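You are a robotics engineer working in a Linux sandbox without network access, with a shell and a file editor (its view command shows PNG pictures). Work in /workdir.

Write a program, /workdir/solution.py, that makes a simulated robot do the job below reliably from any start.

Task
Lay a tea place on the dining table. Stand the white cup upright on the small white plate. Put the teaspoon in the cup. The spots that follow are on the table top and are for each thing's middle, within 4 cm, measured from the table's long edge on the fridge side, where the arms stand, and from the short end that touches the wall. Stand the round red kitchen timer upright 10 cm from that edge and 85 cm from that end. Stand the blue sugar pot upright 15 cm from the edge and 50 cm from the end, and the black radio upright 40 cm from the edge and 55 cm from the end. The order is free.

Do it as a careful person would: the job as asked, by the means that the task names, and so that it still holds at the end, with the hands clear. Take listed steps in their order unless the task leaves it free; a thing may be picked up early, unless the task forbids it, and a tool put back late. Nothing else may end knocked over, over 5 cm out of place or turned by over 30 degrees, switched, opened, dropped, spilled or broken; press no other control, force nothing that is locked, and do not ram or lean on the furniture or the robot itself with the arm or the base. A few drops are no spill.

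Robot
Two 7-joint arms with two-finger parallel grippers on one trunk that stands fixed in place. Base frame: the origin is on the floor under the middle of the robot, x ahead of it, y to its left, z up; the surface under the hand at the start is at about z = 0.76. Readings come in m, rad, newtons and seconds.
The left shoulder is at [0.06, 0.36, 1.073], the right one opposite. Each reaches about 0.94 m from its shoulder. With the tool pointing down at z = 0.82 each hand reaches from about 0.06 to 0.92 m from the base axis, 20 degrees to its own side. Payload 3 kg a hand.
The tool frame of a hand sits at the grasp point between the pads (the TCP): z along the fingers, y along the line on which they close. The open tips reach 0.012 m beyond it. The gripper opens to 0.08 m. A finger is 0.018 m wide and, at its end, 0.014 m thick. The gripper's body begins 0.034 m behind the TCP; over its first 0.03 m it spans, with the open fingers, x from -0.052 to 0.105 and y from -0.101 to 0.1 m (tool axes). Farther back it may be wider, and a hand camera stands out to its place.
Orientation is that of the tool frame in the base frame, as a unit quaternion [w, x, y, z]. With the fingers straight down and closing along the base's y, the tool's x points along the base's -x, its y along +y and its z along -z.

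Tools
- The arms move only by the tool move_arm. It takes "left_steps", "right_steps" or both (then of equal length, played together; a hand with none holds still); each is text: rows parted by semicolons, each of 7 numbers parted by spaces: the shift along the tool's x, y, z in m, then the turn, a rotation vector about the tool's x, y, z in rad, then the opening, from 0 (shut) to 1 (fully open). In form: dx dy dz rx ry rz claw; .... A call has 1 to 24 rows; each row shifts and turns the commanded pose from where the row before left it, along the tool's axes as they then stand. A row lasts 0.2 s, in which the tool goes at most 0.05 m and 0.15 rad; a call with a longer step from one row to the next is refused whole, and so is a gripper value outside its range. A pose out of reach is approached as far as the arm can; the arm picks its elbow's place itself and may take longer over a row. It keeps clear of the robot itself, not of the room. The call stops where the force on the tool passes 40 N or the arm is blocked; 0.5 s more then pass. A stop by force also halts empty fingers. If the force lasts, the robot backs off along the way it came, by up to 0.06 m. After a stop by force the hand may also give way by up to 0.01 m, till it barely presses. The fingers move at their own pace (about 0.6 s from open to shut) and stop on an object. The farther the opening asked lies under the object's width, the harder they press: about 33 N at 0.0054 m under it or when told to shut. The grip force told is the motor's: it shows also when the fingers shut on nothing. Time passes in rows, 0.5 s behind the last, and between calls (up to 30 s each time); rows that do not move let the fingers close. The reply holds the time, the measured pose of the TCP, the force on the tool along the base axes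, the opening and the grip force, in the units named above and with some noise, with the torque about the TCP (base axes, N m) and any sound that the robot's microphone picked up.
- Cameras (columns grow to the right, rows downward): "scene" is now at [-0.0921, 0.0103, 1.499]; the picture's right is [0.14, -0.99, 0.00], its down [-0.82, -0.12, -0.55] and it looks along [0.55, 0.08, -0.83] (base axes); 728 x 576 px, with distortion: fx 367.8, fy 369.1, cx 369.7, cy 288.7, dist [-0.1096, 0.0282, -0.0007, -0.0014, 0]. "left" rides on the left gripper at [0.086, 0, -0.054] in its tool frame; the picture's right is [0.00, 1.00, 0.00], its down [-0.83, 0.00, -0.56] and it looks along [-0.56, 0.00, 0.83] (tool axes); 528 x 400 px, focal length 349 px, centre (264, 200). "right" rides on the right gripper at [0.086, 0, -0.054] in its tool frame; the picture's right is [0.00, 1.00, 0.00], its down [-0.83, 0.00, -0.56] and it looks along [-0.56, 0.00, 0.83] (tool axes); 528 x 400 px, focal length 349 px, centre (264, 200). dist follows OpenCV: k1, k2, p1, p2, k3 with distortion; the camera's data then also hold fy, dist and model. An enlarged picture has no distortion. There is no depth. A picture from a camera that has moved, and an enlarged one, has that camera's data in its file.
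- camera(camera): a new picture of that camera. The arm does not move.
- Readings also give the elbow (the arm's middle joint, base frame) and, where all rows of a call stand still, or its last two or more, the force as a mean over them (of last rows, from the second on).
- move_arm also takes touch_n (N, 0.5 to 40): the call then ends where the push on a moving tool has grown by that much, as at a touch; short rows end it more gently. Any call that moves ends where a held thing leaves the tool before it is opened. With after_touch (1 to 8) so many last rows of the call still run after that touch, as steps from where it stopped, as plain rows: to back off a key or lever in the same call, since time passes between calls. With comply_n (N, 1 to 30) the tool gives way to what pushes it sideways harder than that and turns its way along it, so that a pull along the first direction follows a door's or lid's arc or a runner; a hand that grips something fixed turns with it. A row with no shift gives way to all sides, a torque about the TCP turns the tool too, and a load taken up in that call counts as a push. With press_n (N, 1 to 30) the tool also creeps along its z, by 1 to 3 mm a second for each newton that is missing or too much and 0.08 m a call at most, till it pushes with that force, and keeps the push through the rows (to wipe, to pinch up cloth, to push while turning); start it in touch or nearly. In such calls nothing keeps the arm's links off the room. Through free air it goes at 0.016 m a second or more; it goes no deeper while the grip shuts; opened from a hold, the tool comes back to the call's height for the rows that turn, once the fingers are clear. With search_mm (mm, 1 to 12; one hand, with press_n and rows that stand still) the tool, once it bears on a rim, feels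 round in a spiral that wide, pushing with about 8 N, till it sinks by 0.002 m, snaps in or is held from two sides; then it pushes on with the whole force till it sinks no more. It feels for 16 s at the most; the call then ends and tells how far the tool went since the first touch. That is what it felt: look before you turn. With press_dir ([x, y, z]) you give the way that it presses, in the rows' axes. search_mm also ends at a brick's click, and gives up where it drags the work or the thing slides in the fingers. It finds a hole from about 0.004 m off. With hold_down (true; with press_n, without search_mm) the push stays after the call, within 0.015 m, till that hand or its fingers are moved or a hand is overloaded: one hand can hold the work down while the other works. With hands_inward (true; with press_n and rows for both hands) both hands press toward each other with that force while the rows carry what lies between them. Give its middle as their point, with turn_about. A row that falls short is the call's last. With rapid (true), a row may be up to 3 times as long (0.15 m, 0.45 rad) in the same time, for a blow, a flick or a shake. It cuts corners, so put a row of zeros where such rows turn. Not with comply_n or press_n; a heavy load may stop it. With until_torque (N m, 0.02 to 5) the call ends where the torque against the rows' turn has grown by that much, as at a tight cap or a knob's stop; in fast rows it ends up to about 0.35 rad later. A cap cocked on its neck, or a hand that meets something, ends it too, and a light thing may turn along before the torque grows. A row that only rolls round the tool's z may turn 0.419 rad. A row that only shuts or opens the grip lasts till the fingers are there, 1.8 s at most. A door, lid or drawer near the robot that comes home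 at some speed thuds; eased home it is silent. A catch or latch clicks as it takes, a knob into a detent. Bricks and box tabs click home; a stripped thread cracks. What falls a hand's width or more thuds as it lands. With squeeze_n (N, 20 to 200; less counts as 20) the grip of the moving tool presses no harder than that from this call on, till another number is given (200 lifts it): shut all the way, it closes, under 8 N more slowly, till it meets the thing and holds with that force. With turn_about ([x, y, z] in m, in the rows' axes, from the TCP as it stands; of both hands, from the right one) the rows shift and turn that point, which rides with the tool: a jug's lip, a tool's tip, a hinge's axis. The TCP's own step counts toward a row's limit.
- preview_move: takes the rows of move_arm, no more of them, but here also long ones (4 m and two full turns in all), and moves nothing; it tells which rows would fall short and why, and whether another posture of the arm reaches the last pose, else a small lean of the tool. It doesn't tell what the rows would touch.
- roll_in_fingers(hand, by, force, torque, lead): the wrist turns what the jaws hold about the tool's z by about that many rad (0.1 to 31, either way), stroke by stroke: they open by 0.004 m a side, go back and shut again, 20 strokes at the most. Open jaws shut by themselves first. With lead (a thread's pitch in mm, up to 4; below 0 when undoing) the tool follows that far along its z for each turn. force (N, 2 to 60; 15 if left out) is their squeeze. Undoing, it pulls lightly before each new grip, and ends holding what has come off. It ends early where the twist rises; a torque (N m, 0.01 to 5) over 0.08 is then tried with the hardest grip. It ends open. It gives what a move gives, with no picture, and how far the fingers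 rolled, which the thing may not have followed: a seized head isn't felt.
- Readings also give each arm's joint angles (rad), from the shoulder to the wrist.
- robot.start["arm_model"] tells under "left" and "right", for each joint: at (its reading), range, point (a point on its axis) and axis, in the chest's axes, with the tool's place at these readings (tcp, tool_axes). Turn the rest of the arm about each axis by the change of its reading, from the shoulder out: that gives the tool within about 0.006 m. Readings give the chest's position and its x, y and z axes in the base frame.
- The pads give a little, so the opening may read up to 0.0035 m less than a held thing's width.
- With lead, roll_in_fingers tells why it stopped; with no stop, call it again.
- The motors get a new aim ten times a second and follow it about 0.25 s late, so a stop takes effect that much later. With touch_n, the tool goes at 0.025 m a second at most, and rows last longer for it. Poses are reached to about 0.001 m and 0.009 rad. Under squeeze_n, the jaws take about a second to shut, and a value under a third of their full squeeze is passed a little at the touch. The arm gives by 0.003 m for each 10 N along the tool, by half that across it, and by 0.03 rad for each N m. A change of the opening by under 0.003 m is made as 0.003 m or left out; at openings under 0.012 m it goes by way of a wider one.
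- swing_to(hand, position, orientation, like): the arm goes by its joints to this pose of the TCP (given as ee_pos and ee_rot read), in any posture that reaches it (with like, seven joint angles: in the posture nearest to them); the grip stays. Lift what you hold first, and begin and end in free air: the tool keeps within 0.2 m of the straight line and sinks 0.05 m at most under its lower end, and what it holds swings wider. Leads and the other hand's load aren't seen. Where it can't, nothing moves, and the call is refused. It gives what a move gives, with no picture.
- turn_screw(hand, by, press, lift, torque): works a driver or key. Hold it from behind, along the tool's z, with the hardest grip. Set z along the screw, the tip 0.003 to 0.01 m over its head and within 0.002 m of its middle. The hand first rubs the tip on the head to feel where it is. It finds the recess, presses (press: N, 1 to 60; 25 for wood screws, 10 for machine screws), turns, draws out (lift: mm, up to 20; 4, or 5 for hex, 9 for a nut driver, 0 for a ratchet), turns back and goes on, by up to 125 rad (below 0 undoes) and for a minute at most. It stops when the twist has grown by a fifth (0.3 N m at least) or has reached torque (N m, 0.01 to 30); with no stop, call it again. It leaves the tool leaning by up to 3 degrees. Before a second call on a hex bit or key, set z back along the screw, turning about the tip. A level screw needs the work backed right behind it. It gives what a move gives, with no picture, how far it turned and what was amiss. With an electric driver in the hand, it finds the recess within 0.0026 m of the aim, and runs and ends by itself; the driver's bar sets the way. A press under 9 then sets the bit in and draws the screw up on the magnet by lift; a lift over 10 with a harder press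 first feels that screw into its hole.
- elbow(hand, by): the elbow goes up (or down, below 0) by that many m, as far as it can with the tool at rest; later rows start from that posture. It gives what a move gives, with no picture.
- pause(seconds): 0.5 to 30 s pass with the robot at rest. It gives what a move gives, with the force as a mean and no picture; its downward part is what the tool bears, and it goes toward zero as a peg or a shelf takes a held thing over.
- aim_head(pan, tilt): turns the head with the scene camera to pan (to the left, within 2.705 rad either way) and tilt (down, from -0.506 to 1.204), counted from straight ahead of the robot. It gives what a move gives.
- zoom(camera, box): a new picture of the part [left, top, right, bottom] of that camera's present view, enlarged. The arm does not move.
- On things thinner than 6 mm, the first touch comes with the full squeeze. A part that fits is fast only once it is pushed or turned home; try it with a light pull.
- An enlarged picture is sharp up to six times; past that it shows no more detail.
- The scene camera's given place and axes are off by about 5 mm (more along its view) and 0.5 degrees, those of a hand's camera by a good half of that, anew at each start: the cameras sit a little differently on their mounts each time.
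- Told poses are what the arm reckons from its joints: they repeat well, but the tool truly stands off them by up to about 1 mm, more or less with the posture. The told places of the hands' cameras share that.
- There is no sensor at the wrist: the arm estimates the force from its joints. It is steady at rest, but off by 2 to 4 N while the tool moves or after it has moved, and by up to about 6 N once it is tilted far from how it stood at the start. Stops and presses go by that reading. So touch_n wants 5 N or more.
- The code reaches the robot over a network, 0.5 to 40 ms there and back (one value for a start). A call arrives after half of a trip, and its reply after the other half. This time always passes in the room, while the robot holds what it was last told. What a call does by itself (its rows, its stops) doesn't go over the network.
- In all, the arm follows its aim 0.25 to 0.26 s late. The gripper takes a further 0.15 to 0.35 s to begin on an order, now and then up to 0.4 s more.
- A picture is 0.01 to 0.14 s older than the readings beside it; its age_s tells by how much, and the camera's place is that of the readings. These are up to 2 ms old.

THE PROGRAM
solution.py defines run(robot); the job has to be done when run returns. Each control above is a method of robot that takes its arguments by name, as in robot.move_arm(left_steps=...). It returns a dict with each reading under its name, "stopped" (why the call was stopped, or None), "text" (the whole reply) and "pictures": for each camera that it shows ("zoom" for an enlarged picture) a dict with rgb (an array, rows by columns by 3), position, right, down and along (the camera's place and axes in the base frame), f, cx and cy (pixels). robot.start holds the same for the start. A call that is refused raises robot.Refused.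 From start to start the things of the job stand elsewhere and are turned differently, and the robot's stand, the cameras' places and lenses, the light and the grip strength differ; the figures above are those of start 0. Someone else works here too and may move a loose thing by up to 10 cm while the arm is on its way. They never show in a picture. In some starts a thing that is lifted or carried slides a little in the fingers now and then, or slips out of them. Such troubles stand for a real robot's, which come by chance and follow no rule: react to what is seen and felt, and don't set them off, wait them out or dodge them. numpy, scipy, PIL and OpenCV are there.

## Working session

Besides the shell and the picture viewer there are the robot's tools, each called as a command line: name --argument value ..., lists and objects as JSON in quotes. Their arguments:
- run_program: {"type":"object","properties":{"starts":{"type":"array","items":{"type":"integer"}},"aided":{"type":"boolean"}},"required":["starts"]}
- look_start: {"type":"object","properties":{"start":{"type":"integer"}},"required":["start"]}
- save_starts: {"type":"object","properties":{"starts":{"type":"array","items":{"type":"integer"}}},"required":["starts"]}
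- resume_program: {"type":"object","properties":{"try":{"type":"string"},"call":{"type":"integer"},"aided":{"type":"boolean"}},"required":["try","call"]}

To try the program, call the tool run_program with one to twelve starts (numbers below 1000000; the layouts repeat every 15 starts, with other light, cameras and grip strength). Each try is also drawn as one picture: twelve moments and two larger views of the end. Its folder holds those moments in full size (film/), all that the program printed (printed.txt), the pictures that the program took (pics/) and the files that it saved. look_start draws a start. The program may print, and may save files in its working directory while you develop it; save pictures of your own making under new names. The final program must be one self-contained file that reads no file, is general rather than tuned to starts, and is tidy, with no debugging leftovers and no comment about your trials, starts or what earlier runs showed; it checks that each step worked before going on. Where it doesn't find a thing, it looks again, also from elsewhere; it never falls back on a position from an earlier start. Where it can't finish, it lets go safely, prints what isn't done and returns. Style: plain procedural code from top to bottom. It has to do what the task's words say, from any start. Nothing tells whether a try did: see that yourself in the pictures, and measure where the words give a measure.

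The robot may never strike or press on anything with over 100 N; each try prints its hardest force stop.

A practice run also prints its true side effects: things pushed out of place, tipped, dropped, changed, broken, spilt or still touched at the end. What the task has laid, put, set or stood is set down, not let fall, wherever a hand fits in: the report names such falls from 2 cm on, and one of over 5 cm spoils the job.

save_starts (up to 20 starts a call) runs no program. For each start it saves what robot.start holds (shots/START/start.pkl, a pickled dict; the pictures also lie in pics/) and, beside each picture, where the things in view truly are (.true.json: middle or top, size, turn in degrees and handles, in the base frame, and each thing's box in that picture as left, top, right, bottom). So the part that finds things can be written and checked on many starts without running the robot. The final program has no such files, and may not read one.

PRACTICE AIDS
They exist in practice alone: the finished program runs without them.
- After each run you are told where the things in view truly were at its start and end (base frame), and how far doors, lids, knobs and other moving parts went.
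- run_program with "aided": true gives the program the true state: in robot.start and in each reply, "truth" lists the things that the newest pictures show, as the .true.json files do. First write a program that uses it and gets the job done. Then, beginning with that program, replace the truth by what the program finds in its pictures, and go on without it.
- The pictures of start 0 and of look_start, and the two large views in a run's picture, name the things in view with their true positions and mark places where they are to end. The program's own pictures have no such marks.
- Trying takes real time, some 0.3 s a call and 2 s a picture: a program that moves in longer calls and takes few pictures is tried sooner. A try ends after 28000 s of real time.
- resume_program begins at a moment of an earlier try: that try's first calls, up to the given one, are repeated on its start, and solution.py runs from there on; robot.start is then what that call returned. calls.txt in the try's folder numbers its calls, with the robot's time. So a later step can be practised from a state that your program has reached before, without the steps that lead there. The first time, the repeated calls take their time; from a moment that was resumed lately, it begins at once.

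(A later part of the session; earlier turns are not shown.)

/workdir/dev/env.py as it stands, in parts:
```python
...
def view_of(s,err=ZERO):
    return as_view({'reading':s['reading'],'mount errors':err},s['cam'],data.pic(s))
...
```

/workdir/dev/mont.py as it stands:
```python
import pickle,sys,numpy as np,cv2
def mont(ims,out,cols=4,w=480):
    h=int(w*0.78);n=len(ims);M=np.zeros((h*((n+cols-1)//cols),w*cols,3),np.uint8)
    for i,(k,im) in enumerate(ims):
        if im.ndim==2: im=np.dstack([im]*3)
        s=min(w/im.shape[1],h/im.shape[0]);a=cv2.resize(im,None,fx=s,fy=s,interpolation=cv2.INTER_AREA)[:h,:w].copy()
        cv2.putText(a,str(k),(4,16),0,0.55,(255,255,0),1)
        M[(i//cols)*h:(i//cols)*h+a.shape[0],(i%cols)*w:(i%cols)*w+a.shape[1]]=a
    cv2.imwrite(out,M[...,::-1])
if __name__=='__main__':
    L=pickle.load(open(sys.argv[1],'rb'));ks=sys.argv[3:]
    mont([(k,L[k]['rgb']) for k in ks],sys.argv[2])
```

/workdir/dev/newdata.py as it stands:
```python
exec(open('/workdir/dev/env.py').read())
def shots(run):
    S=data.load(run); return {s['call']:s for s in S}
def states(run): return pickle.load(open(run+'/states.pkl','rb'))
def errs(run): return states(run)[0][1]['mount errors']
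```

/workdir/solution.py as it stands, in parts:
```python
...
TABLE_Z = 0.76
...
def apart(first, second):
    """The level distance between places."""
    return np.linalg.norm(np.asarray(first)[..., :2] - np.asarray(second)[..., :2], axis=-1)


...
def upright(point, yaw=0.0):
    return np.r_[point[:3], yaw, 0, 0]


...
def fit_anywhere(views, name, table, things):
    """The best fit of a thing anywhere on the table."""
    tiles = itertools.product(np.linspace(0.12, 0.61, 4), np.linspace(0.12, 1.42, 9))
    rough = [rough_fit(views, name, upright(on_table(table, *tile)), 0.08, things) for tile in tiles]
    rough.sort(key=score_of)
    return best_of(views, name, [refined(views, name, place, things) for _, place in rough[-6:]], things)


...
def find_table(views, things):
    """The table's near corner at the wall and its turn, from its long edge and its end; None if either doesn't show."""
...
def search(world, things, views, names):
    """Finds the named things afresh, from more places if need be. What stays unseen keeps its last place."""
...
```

View /workdir/start0/pics/000_scene.png

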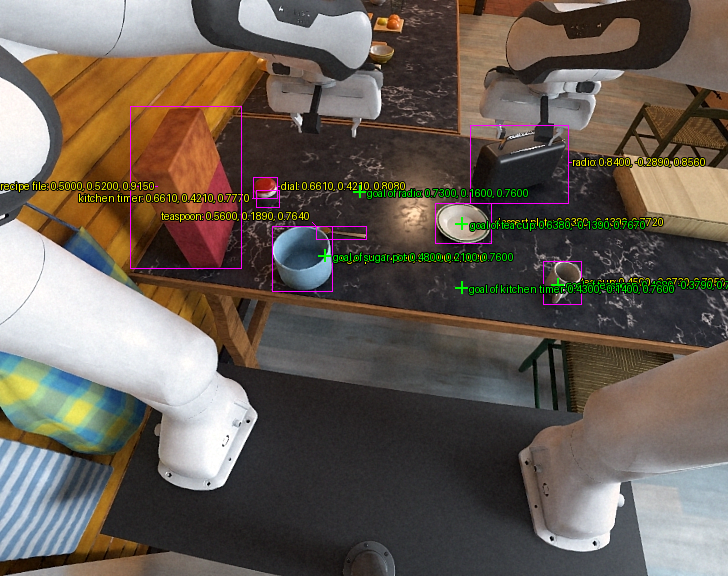

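```bash
cd /workdir && cat dev/env.py; echo ------; cat dev/tred.py; echo -----; cat dev/tend.py; echo ----; head -20 dev/base_new2.txt; grep -l base.pkl dev/*.py
```

```text
import sys,time,os;sys.path.insert(0,'/workdir/dev')
import data,pickle,glob
from mont import mont
for f in sorted(glob.glob('/workdir/src/[a-z]_*.py')): exec(compile(open(f).read(),f,'exec'))
np.set_printoptions(precision=3,suppress=True,linewidth=200)
RUNS=sorted(glob.glob('runs/00[5-7]*'))
ZERO={c:np.zeros(6) for c in CAMERAS}
def view_of(s,err=ZERO):
    return as_view({'reading':s['reading'],'mount errors':err},s['cam'],data.pic(s))
def first_views(S,err=ZERO):
    return [view_of(s,err) for s in [s for s in S if s['tag']=='survey'][:2]+[s for s in S if s['tag']=='scan']]
def calib(run): return pickle.load(open(run+'/calib.pkl','rb'))
def overlay(v,name,place,scale=1,things={},im=None):
    im=cv2.resize(v['rgb'],None,fx=scale,fy=scale,interpolation=cv2.INTER_CUBIC) if im is None else im
    for cue in MODELS[name]:
        P,_=showing(v,name,place,cue,things)
        for u in (project(v,P)+0.5)*scale-0.5:
            if np.abs(u).max()<5000: cv2.circle(im,(int(u[0]*8),int(u[1]*8)),14,(0,255,0) if cue=='edge' else (255,0,255),-1,cv2.LINE_AA,3)
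    return im
------
exec(open('dev/newdata.py').read())
import collections
D=collections.defaultdict(list)
for run in sorted(glob.glob('runs/019*')+glob.glob('runs/028*')+glob.glob('runs/029*')):
    S=shots(run);E=errs(run);ST=states(run)
    for c in list(S)[::3]:
        s=S[c];v=view_of(s,E);prev=[x for x in ST if x[0]<=c] or ST[:1];th={k:np.r_[p,0,0][:6] for k,p in prev[-1][2].items()}
        if 'timer' not in s['fresh'] and 'file' not in s['fresh']: continue
        rgb=cv2.blur(v['rgb'],(3,3)).astype(float)+8
        def take(key,P):
            u=project(v,P).round().astype(int);ok=(u>=0).all(1)&(u<rgb.shape[1::-1]).all(1)
            if ok.sum()>8: D[key].append(np.median(rgb[u[ok,1],u[ok,0]],0))
        if 'timer' in s['fresh'] and s['tag'].split('/')[0] in('survey','take_bearings') :
            take('timer',showing(v,'timer',upright(s['truth']['timer'][0]),'red',without(th,'timer'))[0])
        if s['tag'].split('/')[0] in('survey','take_bearings'):
            P=showing(v,'file',th['file'],'red',without(th,'file'))[0];take('file red',P);take('file orange',P+0.155*UP)
            take('rim',showing(v,'long edge',np.r_[ST[0][1]['table'],0,0][:6],'wood',th)[0])
def old(c): return colour_map(c-8,'red')
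for k,v in D.items():
    c=np.array(v);r,g,b=c.T;hue=(g-b)/np.maximum(r-b,1);sat=ramp(1-g/r,0.42,0.56)
    q=lambda x:np.percentile(x,[1,5,25,50,75,95,99]).round(2)
    print(k,len(c),'\n  hue',q(hue),'\n  old',q(old(c)),'\n  new',q(sat*ramp(hue,0.32,0.22)))
run='runs/029_start142';S=shots(run);E=errs(run)
for c in(72,73,80,81):
    v=view_of(S[c],E);u=project(v,np.array([0.741,0.5,0.822])).astype(int);r,g,b=v['rgb'][u[1],u[0]].astype(float)+8;print(r,g,b,(g-b)/(r-b))
-----
exec(open('dev/newdata.py').read())
def table2(views,things,passes):
    guesses = [upright((0.35, 0.7, TABLE_Z), turn) for turn in np.arange(-15, 16) * 0.015]
    _, corner = best_fit(views, "long edge", guesses, grid_of(0.006, 40, 0, 0), 0.006, things)
    edge_score, start = refined(views, "long edge", corner, things);out=[]
    for ps in passes:
        corner=start
        for step, count in ps:
            end_score, corner = best_fit(views, "wall end", [corner], turned(grid_of(step, 0, count, 0), corner[3]), step, things)
        out.append((corner[1],end_score))
    return out
for run in sorted(glob.glob('runs/019*')+glob.glob('runs/02[189]*')):
    S=shots(run);E=errs(run);w,th=states(run)[0][1:3]
    V=[view_of(s,E) for s in S.values() if s['tag'].startswith('take_bearings') and (s['cam']!='scene' or 'zoom' in s['file'])][:8]
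    y=S[max(S)]['truth']['file'][0][1]+0.19
    r=table2(V,{'file':np.r_[th['file'],0,0][:6]},[((0.005,60),(0.001,8)),((0.005,60),(0.002,15),(0.001,4))])
    print(run[5:],'%+.0f'%(1e3*(w['table'][1]-y)),*['%+.0f/%.2f'%(1e3*(a-y),s) for a,s in r],end=' | ',flush=True)
----
0 timer:l1.3 cup:r0.4 spoon:l0.9 pot:r0.0 radio:r1.3 | left () 12s
1 timer:l0.2 radio:r1.0 cup:r0.4 spoon:l2.0 pot:r0.0 | left () 15s
2 timer:l0.2 pot:r0.0 cup:r0.5 spoon:l2.3 radio:r1.1 | left () 18s
3 cup:l0.3 timer:l0.9 spoon:l1.1 pot:r0.0 radio:r0.8 | left () 14s
4 cup:l0.4 timer:r0.4 pot:l0.0 spoon:l0.9 radio:r1.4 | left () 12s
5 timer:l0.1 cup:r0.4 spoon:l0.9 pot:r0.1 radio:r1.3 | left () 8s
6 timer:l0.6 pot:r0.0 cup:r0.5 spoon:l4.1 radio:r1.1 | left () 29s
7 timer:l1.2 cup:r0.5 spoon:l2.2 pot:r0.0 radio:r1.1 | left () 14s
8 radio:r1.2 timer:l0.4 cup:r0.5 spoon:l1.0 pot:l0.0 radio:l1.1 | left () 62s
9 radio:r0.6 cup:l1.5 spoon:l0.4 radio:l0.8 timer:l0.4 pot:l0.0 | left () 28s
10 cup:l0.3 timer:l0.7 pot:l0.0 spoon:l1.9 radio:r1.1 | left () 14s
11 timer:l2.8 cup:r0.5 spoon:r2.1 pot:r0.0 radio:r1.3 | left () 12s
12 cup:l0.5 timer:l0.1 spoon:r1.2 pot:r0.0 radio:r0.8 | left () 15s
13 timer:l1.3 cup:r0.4 spoon:l1.3 pot:r0.0 radio:r1.1 | left () 11s
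14 timer:l0.5 cup:l0.9 radio:l2.8 spoon:l1.2 pot:l0.0 | left () 12s
dev/tdrop.py
```

```bash
cd /workdir && cat > dev/treg.py <<'E'
exec(open('dev/newdata.py').read())
runs=sorted(glob.glob('runs/029*')+glob.glob('runs/028*'))[int(sys.argv[1])::2]
for run in runs:
    S=shots(run);E=errs(run);w,th=states(run)[0][1:3]
    V=[view_of(s,E) for s in S.values() if s['tag'].startswith('take_bearings') and (s['cam']!='scene' or 'zoom' in s['file'])][:8]
    world={'table':upright((0.3,0.8,TABLE_Z)),'dropped':set()};things={}
    s,p=fit_anywhere(V,'file',world['table'],things);things['file']=p
    t=find_table(V,things)
    out='file %.2f d%.0f table d%.0f'%(s,1e3*apart(p,th['file']),1e3*apart(t,w['table']))
    others={k:np.r_[v,0,0][:6] for k,v in th.items() if k not in('timer','spoon')}
    s,p=fit_anywhere(V,'timer',t,others)
    print(run[5:],out,'timer %.2f d%.0f'%(s,1e3*apart(p,th['timer'])),flush=True)
E
(OMP_NUM_THREADS=1 python3 dev/treg.py 0 > /tmp/r0.txt 2>&1 &  OMP_NUM_THREADS=1 python3 dev/treg.py 1 > /tmp/r1.txt 2>&1; wait); cat /tmp/r0.txt /tmp/r1.txt
cat src/[a-h]_*.py src/dev_wrap.py > solution.py; python3 -c "import ast;ast.parse(open('solution.py').read())"
```

```text
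028_start100 file 0.51 d0 table d0 timer 0.45 d0
028_start126 file 0.56 d0 table d0 timer 0.54 d0
029_start136 file 0.50 d0 table d0 timer 0.47 d0
029_start138 file 0.51 d0 table d0 timer 0.51 d0
029_start140 file 0.53 d0 table d0 timer 0.52 d0
029_start142 file 0.54 d0 table d0 timer 0.52 d1
029_start144 file 0.49 d0 table d0 timer 0.53 d0
029_start146 file 0.52 d0 table d19 timer 0.46 d1
028_start112 file 0.53 d0 table d0 timer 0.54 d1
028_start128 file 0.44 d0 table d0 timer 0.48 d1
029_start137 file 0.52 d0 table d0 timer 0.48 d1
029_start139 file 0.46 d0 table d0 timer 0.47 d0
029_start141 file 0.54 d0 table d0 timer 0.53 d0
029_start143 file 0.51 d0 table d0 timer 0.49 d0
029_start145 file 0.52 d0 table d0 timer 0.48 d0
029_start147 file 0.53 d0 table d0 timer 0.50 d1
```

run_program --starts '[142,136,146]' --aided true

```text
start 142: the program ran to its end; ended at 328 s after 189 calls; force stops 0; side effects: none; picture: runs/030_start142/film.png
truly, at the start (base frame, m): tea cup middle [0.462, -0.327, 0.795], turned 118.0 degrees; dessert plate middle [0.556, 0.016, 0.772], turned 91.0 degrees; teaspoon middle [0.625, 0.314, 0.764], turned 40.0 degrees; kitchen timer middle [0.771, 0.426, 0.777], turned 65.0 degrees; dining table top [0.715, -0.205, 0.76], turned 90.0 degrees; sugar pot middle [0.434, 0.266, 0.803], turned -152.0 degrees; radio middle [0.803, -0.089, 0.856], turned 108.0 degrees; recipe file middle [0.5, 0.52, 0.915], turned 98.0 degrees; radio tuning knob middle [0.821, 0.021, 0.816], turned to 0.0 degrees (shut 0.0, open 270.0)
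truly, at the end (base frame, m): tea cup middle [0.544, 0.03, 0.799], turned 133.0 degrees; dessert plate middle [0.556, 0.016, 0.772], turned 91.0 degrees; teaspoon middle [0.543, 0.006, 0.825], turned 40.0 degrees; kitchen timer middle [0.436, -0.142, 0.777], turned 65.0 degrees; dining table top [0.715, -0.205, 0.76], turned 90.0 degrees; sugar pot middle [0.487, 0.206, 0.803], turned -156.0 degrees; radio middle [0.735, 0.157, 0.856], turned 123.0 degrees; recipe file middle [0.5, 0.52, 0.915], turned 98.0 degrees
truly, parts that move: radio tuning knob turns from 0 (shut) to 270 (open) degrees: 0 at the start, 0 to 0 on the way, 0 at the end; dial turns from 0 (shut) to 355 (open) degrees: 0 at the start, 0 to 0 on the way, 0 at the end
Things are not as planned at the cup; looking again.
The tea place is laid.
moves 6 scans 3 moved 0 back 0 cpu 184

start 136: the program ran to its end; ended at 318 s after 188 calls; force stops 0; side effects: none; picture: runs/030_start136/film.png
truly, at the start (base frame, m): tea cup middle [0.437, -0.385, 0.795], turned -113.0 degrees; dessert plate middle [0.426, -0.052, 0.772], turned -10.0 degrees; teaspoon middle [0.716, 0.316, 0.764], turned -15.0 degrees; kitchen timer middle [0.65, 0.23, 0.777], turned 90.0 degrees; sugar pot middle [0.453, 0.237, 0.803], turned -10.0 degrees; radio middle [0.733, -0.207, 0.856], turned -100.0 degrees; recipe file middle [0.5, 0.47, 0.915], turned 98.0 degrees; dial middle [0.65, 0.23, 0.808], turned to 0.0 degrees (shut 0.0, open 355.0); radio volume knob middle [0.673, -0.25, 0.816], turned to 0.0 degrees (shut 0.0, open 270.0); radio tuning knob middle [0.665, -0.296, 0.816], turned to 0.0 degrees (shut 0.0, open 270.0)
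truly, at the end (base frame, m): tea cup middle [0.419, -0.071, 0.8], turned -112.0 degrees; dessert plate middle [0.426, -0.052, 0.772], turned -10.0 degrees; teaspoon middle [0.414, -0.041, 0.826], turned -44.0 degrees; kitchen timer middle [0.434, -0.194, 0.777], turned 90.0 degrees; dining table top [0.715, -0.255, 0.76], turned 90.0 degrees; sugar pot middle [0.485, 0.152, 0.803], turned -11.0 degrees; radio middle [0.737, 0.107, 0.856], turned -85.0 degrees; recipe file middle [0.5, 0.47, 0.915], turned 98.0 degrees
truly, parts that move: dial turns from 0 (shut) to 355 (open) degrees: 0 at the start, 0 to 0 on the way, 0 at the end; radio volume knob turns from 0 (shut) to 270 (open) degrees: 0 at the start, 0 to 0 on the way, 0 at the end; radio tuning knob turns from 0 (shut) to 270 (open) degrees: 0 at the start, 0 to 0 on the way, 0 at the end
The pot has slid in the fingers or has no clear way; putting it back.
The tea place is laid.
moves 6 scans 2 moved 0 back 1 cpu 179

start 146: the program ran to its end; ended at 345 s after 194 calls; force stops 0; side effects: none; picture: runs/030_start146/film.png
truly, at the start (base frame, m): tea cup middle [0.506, -0.279, 0.795], turned 151.0 degrees; dessert plate middle [0.544, -0.04, 0.772], turned -101.0 degrees; teaspoon middle [0.398, 0.085, 0.764], turned -101.0 degrees; kitchen timer middle [0.58, 0.359, 0.777], turned 65.0 degrees; dining table top [0.715, -0.255, 0.76], turned 90.0 degrees; sugar pot middle [0.431, 0.28, 0.803], turned 110.0 degrees; radio middle [0.892, -0.248, 0.856], turned 178.0 degrees; dial middle [0.58, 0.359, 0.808], turned to 0.0 degrees (shut 0.0, open 355.0); recipe file middle [0.5, 0.47, 0.915], turned 98.0 degrees; radio tuning knob middle [0.795, -0.193, 0.816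], turned to 0.0 degrees (shut 0.0, open 270.0); radio volume knob middle [0.841, -0.195, 0.816], turned to 0.0 degrees (shut 0.0, open 270.0)
truly, at the end (base frame, m): tea cup middle [0.529, -0.032, 0.799], turned 157.0 degrees; dessert plate middle [0.544, -0.04, 0.772], turned -101.0 degrees; teaspoon middle [0.529, -0.042, 0.826], turned 5.0 degrees; kitchen timer middle [0.437, -0.193, 0.777], turned -69.0 degrees; dining table top [0.715, -0.255, 0.76], turned 90.0 degrees; sugar pot middle [0.484, 0.159, 0.803], turned 106.0 degrees; radio middle [0.739, 0.108, 0.856], turned -151.0 degrees; recipe file middle [0.5, 0.47, 0.915], turned 98.0 degrees
truly, parts that move: dial turns from 0 (shut) to 355 (open) degrees: 0 at the start, 0 to 0.1 on the way, 0.1 at the end; radio tuning knob turns from 0 (shut) to 270 (open) degrees: 0 at the start, 0 to 0 on the way, 0 at the end; radio volume knob turns from 0 (shut) to 270 (open) degrees: 0 at the start, 0 to 0 on the way, 0 at the end
Things are not as planned at the cup; looking again.
The tea place is laid.
moves 6 scans 3 moved 0 back 0 cpu 182
```

```bash
cd /workdir && cat src/[a-h]_*.py > solution.py && cp solution.py solution_v3.py && wc -l solution.py && awk 'length>120{print FILENAME": "FNR}' solution.py; python3 - <<'E'
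import ast,re
s=open('/workdir/solution.py').read();t=ast.parse(s)
names=[n.name for n in t.body if isinstance(n,ast.FunctionDef)]+[x.id for n in t.body if isinstance(n,ast.Assign) for x in n.targets]
print('unused',[n for n in names if len(re.findall(r'\b'+n+r'\b',s))<2])
print('dups',[n for n in set(names) if names.count(n)>1])
print([l for l in s.splitlines() if re.search(r'truth|open\(|pickle|trial|debug|TODO|start \d',l)])
E
python3 -m pyflakes solution.py 2>&1 | head; grep -n "^#" solution.py; grep -n "print(" solution.py
```

```text
1406 solution.py
unused []
dups []
[]
python3.13: No module named pyflakes
20:# The things from large to small, the jobs in order of preference, and the spots (from the long edge, from the wall).
26:# Costs, where making a move at all counts 1: from which a job is hard, from which it is out, and what it is worth.
31:# The robot: its sides and cameras, where the hands wait, and the height from which they pass over everything.
40:# Poses of the left hand (the right one mirrors them) from which its camera looks down on the table.
45:# Each thing as upright rounded blocks: (shift along x, half length, half width, rounding, height).
46:# The "rim" is a hollow stand-in for the plate: what lies in the plate is in sight and within the fingers' reach.
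65:# Fitting: the score from which a fit is good, the share of it that is still fair, the score that is enough from
66:# between the fingers, the steps of a fine search, for things that are not round the arm that turns such a step into
67:# an angle, and how far a fallen thing is looked for rolled and pitched, in steps of 0.15.
76:# Gripping: how far from the grip the hand stops to look, first and last, and the least lift for a carry.
81:# The finger gap on the way to a thing, the squeeze in newtons, and what the gap reads with the thing and without.
89:# ---------------------------------------------------------------- geometry
225:# ---------------------------------------------------------------- the robot's own shape
291:# ---------------------------------------------------------------- planning
292:# A plan names a thing, a hand and a grip, the tool poses at which it picks and puts, the ways to them and a cost.
576:# ---------------------------------------------------------------- moving
681:# ---------------------------------------------------------------- pictures
795:# ---------------------------------------------------------------- what things look like
796:# A model holds probes in the thing's own frame. An edge probe is a point, its stretch of the edge and the normals
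797:# of the two faces that meet there: it shows where just one of them faces the camera. A colour probe is a point
798:# and the normal of its face.
921:# ---------------------------------------------------------------- finding things
1118:# ---------------------------------------------------------------- keeping track of the table
1218:# ---------------------------------------------------------------- handling things
1371:# ---------------------------------------------------------------- the job
194:def footprint(name):
360:        underside = places[:, None, :3] + turned(footprint(name), places[:, None, 3])
427:    others, load = without(things, name), in_hand(plan["grip"], footprint(name))
1343:        print(f"Things are not as planned at the {name}; looking again.")
1349:        print(f"The fingers missed the {name}.")
1361:            print(f"The {name} has slid in the fingers or has no clear way; putting it back.")
1364:            print(f"The {name} has slipped out of the fingers.")
1406:    print("Not done: " + ", ".join(left) if left else "The tea place is laid.")
```

run_program --starts '[148,149,150,151,152,153,154,155,156,157,158,159]'

```text
start 148: the program ran to its end; ended at 426 s after 185 calls; force stops 0; side effects: none; picture: runs/031_start148/film.png
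truly, at the start (base frame, m): tea cup middle [0.424, -0.392, 0.795], turned -11.0 degrees; dessert plate middle [0.598, -0.078, 0.772], turned 111.0 degrees; teaspoon middle [0.613, 0.11, 0.764], turned -179.0 degrees; kitchen timer middle [0.576, 0.285, 0.777], turned 108.0 degrees; dining table top [0.715, -0.255, 0.76], turned 90.0 degrees; sugar pot middle [0.436, 0.294, 0.803], turned 104.0 degrees; radio middle [0.84, -0.274, 0.856], turned 53.0 degrees; dial middle [0.576, 0.285, 0.808], turned to 0.0 degrees (shut 0.0, open 355.0); recipe file middle [0.5, 0.47, 0.915], turned 98.0 degrees
truly, at the end (base frame, m): tea cup middle [0.617, -0.084, 0.8], turned -15.0 degrees; dessert plate middle [0.599, -0.078, 0.772], turned 111.0 degrees; teaspoon middle [0.61, -0.092, 0.826], turned 132.0 degrees; kitchen timer middle [0.436, -0.189, 0.777], turned 107.0 degrees; dining table top [0.715, -0.255, 0.76], turned 90.0 degrees; sugar pot middle [0.487, 0.164, 0.803], turned 110.0 degrees; radio middle [0.731, 0.107, 0.856], turned 114.0 degrees; recipe file middle [0.5, 0.47, 0.915], turned 98.0 degrees
truly, parts that move: dial turns from 0 (shut) to 355 (open) degrees: 0 at the start, 0 to 0 on the way, 0 at the end
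Things are not as planned at the cup; looking again.
The tea place is laid.

start 149: the simulator could not run this start; take another

start 150: the simulator could not run this start; take another

start 151: the program ran to its end; ended at 670 s after 272 calls; force stops 0; side effects: none; picture: runs/031_start151/film.png
truly, at the start (base frame, m): tea cup middle [0.437, -0.385, 0.795], turned -113.0 degrees; dessert plate middle [0.426, -0.052, 0.772], turned -10.0 degrees; teaspoon middle [0.716, 0.316, 0.764], turned -15.0 degrees; kitchen timer middle [0.65, 0.23, 0.777], turned 90.0 degrees; dining table top [0.715, -0.255, 0.76], turned 90.0 degrees; sugar pot middle [0.453, 0.237, 0.803], turned -10.0 degrees; radio middle [0.733, -0.207, 0.856], turned -100.0 degrees; dial middle [0.65, 0.23, 0.808], turned to 0.0 degrees (shut 0.0, open 355.0); recipe file middle [0.5, 0.47, 0.915], turned 98.0 degrees; radio tuning knob middle [0.665, -0.296, 0.816], turned to 0.0 degrees (shut 0.0, open 270.0); radio volume knob middle [0.673, -0.25, 0.816], turned to 0.0 degrees (shut 0.0, open 270.0)
truly, at the end (base frame, m): tea cup middle [0.42, -0.07, 0.8], turned -113.0 degrees; dessert plate middle [0.426, -0.053, 0.772], turned -10.0 degrees; teaspoon middle [0.415, -0.04, 0.825], turned -42.0 degrees; kitchen timer middle [0.435, -0.192, 0.777], turned 90.0 degrees; dining table top [0.715, -0.255, 0.76], turned 90.0 degrees; sugar pot middle [0.487, 0.158, 0.803], turned -12.0 degrees; radio middle [0.738, 0.113, 0.856], turned -54.0 degrees; recipe file middle [0.5, 0.47, 0.915], turned 98.0 degrees
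truly, parts that move: dial turns from 0 (shut) to 355 (open) degrees: 0 at the start, 0 to 0 on the way, 0 at the end; radio tuning knob turns from 0 (shut) to 270 (open) degrees: 0 at the start, 0 to 0 on the way, 0 at the end; radio volume knob turns from 0 (shut) to 270 (open) degrees: 0 at the start, 0 to 0 on the way, 0 at the end
The tea place is laid.

start 152: the program ran to its end; ended at 518 s after 205 calls; force stops 0; side effects: none; picture: runs/031_start152/film.png
truly, at the start (base frame, m): tea cup middle [0.426, -0.322, 0.795], turned -100.0 degrees; dessert plate middle [0.49, 0.02, 0.772], turned 90.0 degrees; teaspoon middle [0.558, 0.38, 0.764], turned 10.0 degrees; kitchen timer middle [0.822, 0.343, 0.777], turned -52.0 degrees; dining table top [0.665, -0.205, 0.76], turned 90.0 degrees; sugar pot middle [0.364, 0.299, 0.803], turned -110.0 degrees; radio middle [0.843, -0.087, 0.856], turned -7.0 degrees; recipe file middle [0.45, 0.52, 0.915], turned 98.0 degrees; radio volume knob middle [0.887, -0.145, 0.816], turned to 0.0 degrees (shut 0.0, open 270.0); dial middle [0.822, 0.343, 0.808], turned to 0.0 degrees (shut 0.0, open 355.0); radio tuning knob middle [0.934, -0.151, 0.816], turned to 0.0 degrees (shut 0.0, open 270.0)
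truly, at the end (base frame, m): tea cup middle [0.488, 0.003, 0.799], turned -100.0 degrees; dessert plate middle [0.49, 0.02, 0.772], turned 90.0 degrees; teaspoon middle [0.476, 0.031, 0.825], turned -35.0 degrees; kitchen timer middle [0.385, -0.136, 0.777], turned -53.0 degrees; dining table top [0.665, -0.205, 0.76], turned 90.0 degrees; sugar pot middle [0.435, 0.217, 0.803], turned -117.0 degrees; radio middle [0.684, 0.172, 0.856], turned 7.0 degrees; recipe file middle [0.45, 0.52, 0.915], turned 98.0 degrees
truly, parts that move: radio volume knob turns from 0 (shut) to 270 (open) degrees: 0 at the start, 0 to 0 on the way, 0 at the end; dial turns from 0 (shut) to 355 (open) degrees: 0 at the start, 0 to 0 on the way, 0 at the end; radio tuning knob turns from 0 (shut) to 270 (open) degrees: 0 at the start, 0 to 0 on the way, 0 at the end; left balance pan turns from -7 (shut) to 7 (open) degrees: -0 at the start, -0 to -0 on the way, -0 at the end
Things are not as planned at the timer; looking again.
The tea place is laid.

start 153: the program ran to its end; ended at 382 s after 163 calls; force stops 0; side effects: none; picture: runs/031_start153/film.png
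truly, at the start (base frame, m): tea cup middle [0.467, -0.288, 0.795], turned -48.0 degrees; dessert plate middle [0.374, -0.05, 0.772], turned 162.0 degrees; teaspoon middle [0.54, -0.01, 0.764], turned -65.0 degrees; kitchen timer middle [0.528, 0.283, 0.777], turned -179.0 degrees; dining table top [0.665, -0.255, 0.76], turned 90.0 degrees; sugar pot middle [0.374, 0.298, 0.803], turned 17.0 degrees; radio middle [0.865, -0.209, 0.856], turned 3.0 degrees; dial middle [0.528, 0.283, 0.808], turned to 0.0 degrees (shut 0.0, open 355.0); recipe file middle [0.45, 0.47, 0.915], turned 98.0 degrees
truly, at the end (base frame, m): tea cup middle [0.387, -0.063, 0.8], turned -48.0 degrees; dessert plate middle [0.375, -0.051, 0.772], turned 162.0 degrees; teaspoon middle [0.364, -0.036, 0.825], turned -52.0 degrees; kitchen timer middle [0.384, -0.191, 0.777], turned 121.0 degrees; dining table top [0.665, -0.255, 0.76], turned 90.0 degrees; sugar pot middle [0.435, 0.158, 0.803], turned 24.0 degrees; radio middle [0.68, 0.113, 0.856], turned 33.0 degrees; recipe file middle [0.45, 0.47, 0.915], turned 98.0 degrees
truly, parts that move: dial turns from 0 (shut) to 355 (open) degrees: 0 at the start, 0 to 0 on the way, 0 at the end
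The tea place is laid.

start 154: the program ran to its end; ended at 609 s after 270 calls; force stops 0; side effects: none; picture: runs/031_start154/film.png
truly, at the start (base frame, m): tea cup middle [0.461, -0.273, 0.795], turned -102.0 degrees; dessert plate middle [0.39, -0.047, 0.772], turned 177.0 degrees; teaspoon middle [0.57, 0.249, 0.764], turned 152.0 degrees; kitchen timer middle [0.439, 0.178, 0.777], turned 34.0 degrees; dining table top [0.665, -0.255, 0.76], turned 90.0 degrees; sugar pot middle [0.416, 0.333, 0.803], turned 177.0 degrees; radio middle [0.875, -0.099, 0.856], turned 48.0 degrees; dial middle [0.439, 0.178, 0.808], turned to 0.0 degrees (shut 0.0, open 355.0); recipe file middle [0.45, 0.47, 0.915], turned 98.0 degrees
truly, at the end (base frame, m): tea cup middle [0.387, -0.066, 0.8], turned -102.0 degrees; dessert plate middle [0.39, -0.047, 0.772], turned 177.0 degrees; teaspoon middle [0.377, -0.035, 0.824], turned -46.0 degrees; kitchen timer middle [0.386, -0.19, 0.777], turned -53.0 degrees; dining table top [0.665, -0.255, 0.76], turned 90.0 degrees; sugar pot middle [0.436, 0.16, 0.803], turned -174.0 degrees; radio middle [0.681, 0.112, 0.856], turned 62.0 degrees; recipe file middle [0.45, 0.47, 0.915], turned 98.0 degrees
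truly, parts that move: dial turns from 0 (shut) to 355 (open) degrees: 0 at the start, 0 to 0.1 on the way, 0.1 at the end
The timer has slid in the fingers or has no clear way; putting it back.
Things are not as planned at the timer; looking again.
The spoon has slipped out of the fingers.
The tea place is laid.

start 155: the program ran to its end; ended at 787 s after 293 calls; force stops 0; side effects: none; picture: runs/031_start155/film.png
truly, at the start (base frame, m): tea cup middle [0.655, -0.281, 0.795], turned -12.0 degrees; dessert plate middle [0.419, 0.018, 0.772], turned -82.0 degrees; teaspoon middle [0.493, 0.206, 0.764], turned 162.0 degrees; kitchen timer middle [0.65, 0.353, 0.777], turned -138.0 degrees; dining table top [0.715, -0.205, 0.76], turned 90.0 degrees; sugar pot middle [0.437, 0.329, 0.803], turned -83.0 degrees; radio middle [0.815, -0.329, 0.856], turned -105.0 degrees; recipe file middle [0.5, 0.52, 0.915], turned 98.0 degrees; dial middle [0.65, 0.353, 0.808], turned to 0.0 degrees (shut 0.0, open 355.0); radio volume knob middle [0.751, -0.366, 0.816], turned to 0.0 degrees (shut 0.0, open 270.0); radio tuning knob middle [0.739, -0.411, 0.816], turned to 0.0 degrees (shut 0.0, open 270.0)
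truly, at the end (base frame, m): tea cup middle [0.44, 0.018, 0.8], turned -3.0 degrees; dessert plate middle [0.42, 0.018, 0.772], turned -81.0 degrees; teaspoon middle [0.41, 0.033, 0.826], turned -52.0 degrees; kitchen timer middle [0.435, -0.138, 0.777], turned -138.0 degrees; dining table top [0.715, -0.205, 0.76], turned 90.0 degrees; sugar pot middle [0.488, 0.216, 0.803], turned -78.0 degrees; radio middle [0.741, 0.165, 0.856], turned -77.0 degrees; recipe file middle [0.5, 0.52, 0.915], turned 98.0 degrees
truly, parts that move: dial turns from 0 (shut) to 355 (open) degrees: 0 at the start, 0 to 0 on the way, 0 at the end; radio volume knob turns from 0 (shut) to 270 (open) degrees: 0 at the start, 0 to 0 on the way, 0 at the end; radio tuning knob turns from 0 (shut) to 270 (open) degrees: 0 at the start, 0 to 0 on the way, 0 at the end
The cup has slipped out of the fingers.
The spoon has slipped out of the fingers.
The radio has slipped out of the fingers.
The tea place is laid.

start 156: the program ran to its end; ended at 463 s after 186 calls; force stops 0; side effects: none; picture: runs/031_start156/film.png
truly, at the start (base frame, m): tea cup middle [0.59, -0.349, 0.795], turned 135.0 degrees; dessert plate middle [0.489, 0.003, 0.772], turned -91.0 degrees; teaspoon middle [0.641, 0.383, 0.764], turned -118.0 degrees; kitchen timer middle [0.731, 0.401, 0.777], turned 0.0 degrees; dining table top [0.715, -0.205, 0.76], turned 90.0 degrees; sugar pot middle [0.432, 0.22, 0.803], turned -4.0 degrees; radio middle [0.774, -0.136, 0.856], turned 111.0 degrees; recipe file middle [0.5, 0.52, 0.915], turned 98.0 degrees; radio tuning knob middle [0.786, -0.025, 0.816], turned to 0.0 degrees (shut 0.0, open 270.0); dial middle [0.731, 0.401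, 0.808], turned to 0.0 degrees (shut 0.0, open 355.0)
truly, at the end (base frame, m): tea cup middle [0.477, 0.016, 0.799], turned 135.0 degrees; dessert plate middle [0.489, 0.003, 0.772], turned -91.0 degrees; teaspoon middle [0.478, 0.015, 0.825], turned -42.0 degrees; kitchen timer middle [0.436, -0.141, 0.777], turned -4.0 degrees; dining table top [0.715, -0.205, 0.76], turned 90.0 degrees; sugar pot middle [0.485, 0.209, 0.803], turned 5.0 degrees; radio middle [0.733, 0.157, 0.856], turned 128.0 degrees; recipe file middle [0.5, 0.52, 0.915], turned 98.0 degrees
truly, parts that move: radio tuning knob turns from 0 (shut) to 270 (open) degrees: 0 at the start, 0 to 0 on the way, 0 at the end; dial turns from 0 (shut) to 355 (open) degrees: 0 at the start, 0 to 0 on the way, 0 at the end
Things are not as planned at the timer; looking again.
The tea place is laid.

start 157: the program ran to its end; ended at 434 s after 189 calls; force stops 0; side effects: none; picture: runs/031_start157/film.png
truly, at the start (base frame, m): tea cup middle [0.462, -0.327, 0.795], turned 118.0 degrees; dessert plate middle [0.556, 0.016, 0.772], turned 91.0 degrees; teaspoon middle [0.625, 0.314, 0.764], turned 40.0 degrees; kitchen timer middle [0.771, 0.426, 0.777], turned 65.0 degrees; dining table top [0.715, -0.205, 0.76], turned 90.0 degrees; sugar pot middle [0.434, 0.266, 0.803], turned -152.0 degrees; radio middle [0.803, -0.089, 0.856], turned 108.0 degrees; recipe file middle [0.5, 0.52, 0.915], turned 98.0 degrees
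truly, at the end (base frame, m): tea cup middle [0.542, 0.029, 0.799], turned 137.0 degrees; dessert plate middle [0.556, 0.016, 0.772], turned 91.0 degrees; teaspoon middle [0.543, 0.005, 0.825], turned 43.0 degrees; kitchen timer middle [0.435, -0.141, 0.777], turned 68.0 degrees; dining table top [0.715, -0.205, 0.76], turned 90.0 degrees; sugar pot middle [0.484, 0.208, 0.803], turned -156.0 degrees; radio middle [0.733, 0.157, 0.856], turned 123.0 degrees; recipe file middle [0.5, 0.52, 0.915], turned 98.0 degrees
truly, parts that move: dial turns from 0 (shut) to 355 (open) degrees: 0 at the start, 0 to 0.2 on the way, 0.2 at the end; radio tuning knob turns from 0 (shut) to 270 (open) degrees: 0 at the start, 0 to 0 on the way, 0 at the end
Things are not as planned at the timer; looking again.
The tea place is laid.

start 158: the program ran to its end; ended at 657 s after 284 calls; force stops 0; side effects: none; picture: runs/031_start158/film.png
truly, at the start (base frame, m): tea cup middle [0.483, -0.339, 0.795], turned -127.0 degrees; dessert plate middle [0.637, -0.016, 0.772], turned -93.0 degrees; teaspoon middle [0.61, 0.239, 0.764], turned 90.0 degrees; kitchen timer middle [0.71, 0.365, 0.777], turned -135.0 degrees; dining table top [0.765, -0.155, 0.76], turned 90.0 degrees; sugar pot middle [0.488, 0.279, 0.803], turned 50.0 degrees; radio middle [0.768, -0.229, 0.856], turned -170.0 degrees; radio tuning knob middle [0.662, -0.196, 0.816], turned to 0.0 degrees (shut 0.0, open 270.0); radio volume knob middle [0.708, -0.187, 0.816], turned to 0.0 degrees (shut 0.0, open 270.0); recipe file middle [0.55, 0.57, 0.915], turned 98.0 degrees; dial middle [0.71, 0.365, 0.808], turned to 0.0 degrees (shut 0.0, open 355.0)
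truly, at the end (base frame, m): tea cup middle [0.621, -0.025, 0.8], turned -142.0 degrees; dessert plate middle [0.637, -0.016, 0.772], turned -93.0 degrees; teaspoon middle [0.651, -0.023, 0.825], turned 149.0 degrees; kitchen timer middle [0.484, -0.09, 0.777], turned -139.0 degrees; dining table top [0.765, -0.155, 0.76], turned 90.0 degrees; sugar pot middle [0.536, 0.259, 0.803], turned 43.0 degrees; radio middle [0.788, 0.211, 0.856], turned -96.0 degrees; recipe file middle [0.55, 0.57, 0.915], turned 98.0 degrees
truly, parts that move: radio tuning knob turns from 0 (shut) to 270 (open) degrees: 0 at the start, 0 to 0 on the way, 0 at the end; radio volume knob turns from 0 (shut) to 270 (open) degrees: 0 at the start, 0 to 0 on the way, 0 at the end; dial turns from 0 (shut) to 355 (open) degrees: 0 at the start, 0 to 1.3 on the way, 1 at the end
The timer has slipped out of the fingers.
The radio has slipped out of the fingers.
The tea place is laid.

start 159: the simulator could not run this start; take another
```

```bash
cd /workdir && cmp solution.py solution_v3.py && echo same && cat > dev/final_check.py <<'E'
import numpy as np
# start: table top middle, cup(x,y,z,yaw), plate, plate at start, spoon, timer, pot, radio  (true places from the run's report)
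R={
148:((.715,-.255),(.617,-.084,.8,-15),(.599,-.078),(.598,-.078),(.61,-.092,.826),(.436,-.189),(.487,.164),(.731,.107)),
151:((.715,-.255),(.42,-.07,.8,-113),(.426,-.053),(.426,-.052),(.415,-.04,.825),(.435,-.192),(.487,.158),(.738,.113)),
152:((.665,-.205),(.488,.003,.799,-100),(.49,.02),(.49,.02),(.476,.031,.825),(.385,-.136),(.435,.217),(.684,.172)),
153:((.665,-.255),(.387,-.063,.8,-48),(.375,-.051),(.374,-.05),(.364,-.036,.825),(.384,-.191),(.435,.158),(.68,.113)),
154:((.665,-.255),(.387,-.066,.8,-102),(.39,-.047),(.39,-.047),(.377,-.035,.824),(.386,-.19),(.436,.16),(.681,.112)),
155:((.715,-.205),(.44,.018,.8,-3),(.42,.018),(.419,.018),(.41,.033,.826),(.435,-.138),(.488,.216),(.741,.165)),
156:((.715,-.205),(.477,.016,.799,135),(.489,.003),(.489,.003),(.478,.015,.825),(.436,-.141),(.485,.209),(.733,.157)),
157:((.715,-.205),(.542,.029,.799,137),(.556,.016),(.556,.016),(.543,.005,.825),(.435,-.141),(.484,.208),(.733,.157)),
158:((.765,-.155),(.621,-.025,.8,-142),(.637,-.016),(.637,-.016),(.651,-.023,.825),(.484,-.09),(.536,.259),(.788,.211)),
}
def check(R):
  for k,(tab,cup,pl,pl0,sp,ti,po,ra) in R.items():
    c=np.array(tab)+(-.385,.915);a=np.radians(cup[3]);axis=np.array(cup[:2])-.0195*np.array([np.cos(a),np.sin(a)])
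    d=lambda p,q:1e3*np.linalg.norm(np.array(p[:2])-q)
    print(k,'mm off: timer %.0f pot %.0f radio %.0f | cup axis-plate %.0f | spoon-cup axis %.0f z %.3f | plate moved %.0f'%(d(ti,c+(.1,-.85)),d(po,c+(.15,-.5)),d(ra,c+(.4,-.55)),d(pl,axis),d(sp,axis),sp[2],d(pl,np.array(pl0))))
if __name__=='__main__': check(R)
E
python3 dev/final_check.py; ls runs/031_start158 runs/031_start155
```

```text
same
148 mm off: timer 6 pot 8 radio 3 | cup axis-plate 1 | spoon-cup axis 18 z 0.826 | plate moved 1
151 mm off: timer 5 pot 7 radio 9 | cup axis-plate 2 | spoon-cup axis 17 z 0.825 | plate moved 1
152 mm off: timer 6 pot 9 radio 13 | cup axis-plate 3 | spoon-cup axis 18 z 0.825 | plate moved 0
153 mm off: timer 4 pot 5 radio 3 | cup axis-plate 3 | spoon-cup axis 16 z 0.825 | plate moved 1
154 mm off: timer 6 pot 6 radio 2 | cup axis-plate 1 | spoon-cup axis 18 z 0.824 | plate moved 0
155 mm off: timer 5 pot 10 radio 12 | cup axis-plate 1 | spoon-cup axis 17 z 0.826 | plate moved 1
156 mm off: timer 6 pot 5 radio 4 | cup axis-plate 2 | spoon-cup axis 18 z 0.825 | plate moved 0
157 mm off: timer 5 pot 4 radio 4 | cup axis-plate 0 | spoon-cup axis 17 z 0.825 | plate moved 0
158 mm off: timer 4 pot 6 radio 8 | cup axis-plate 3 | spoon-cup axis 18 z 0.825 | plate moved 0
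runs/031_start155:
calls.txt
film
film.png
pics
printed.txt
solution.py

runs/031_start158:
calls.txt
film
film.png
pics
printed.txt
solution.py
```

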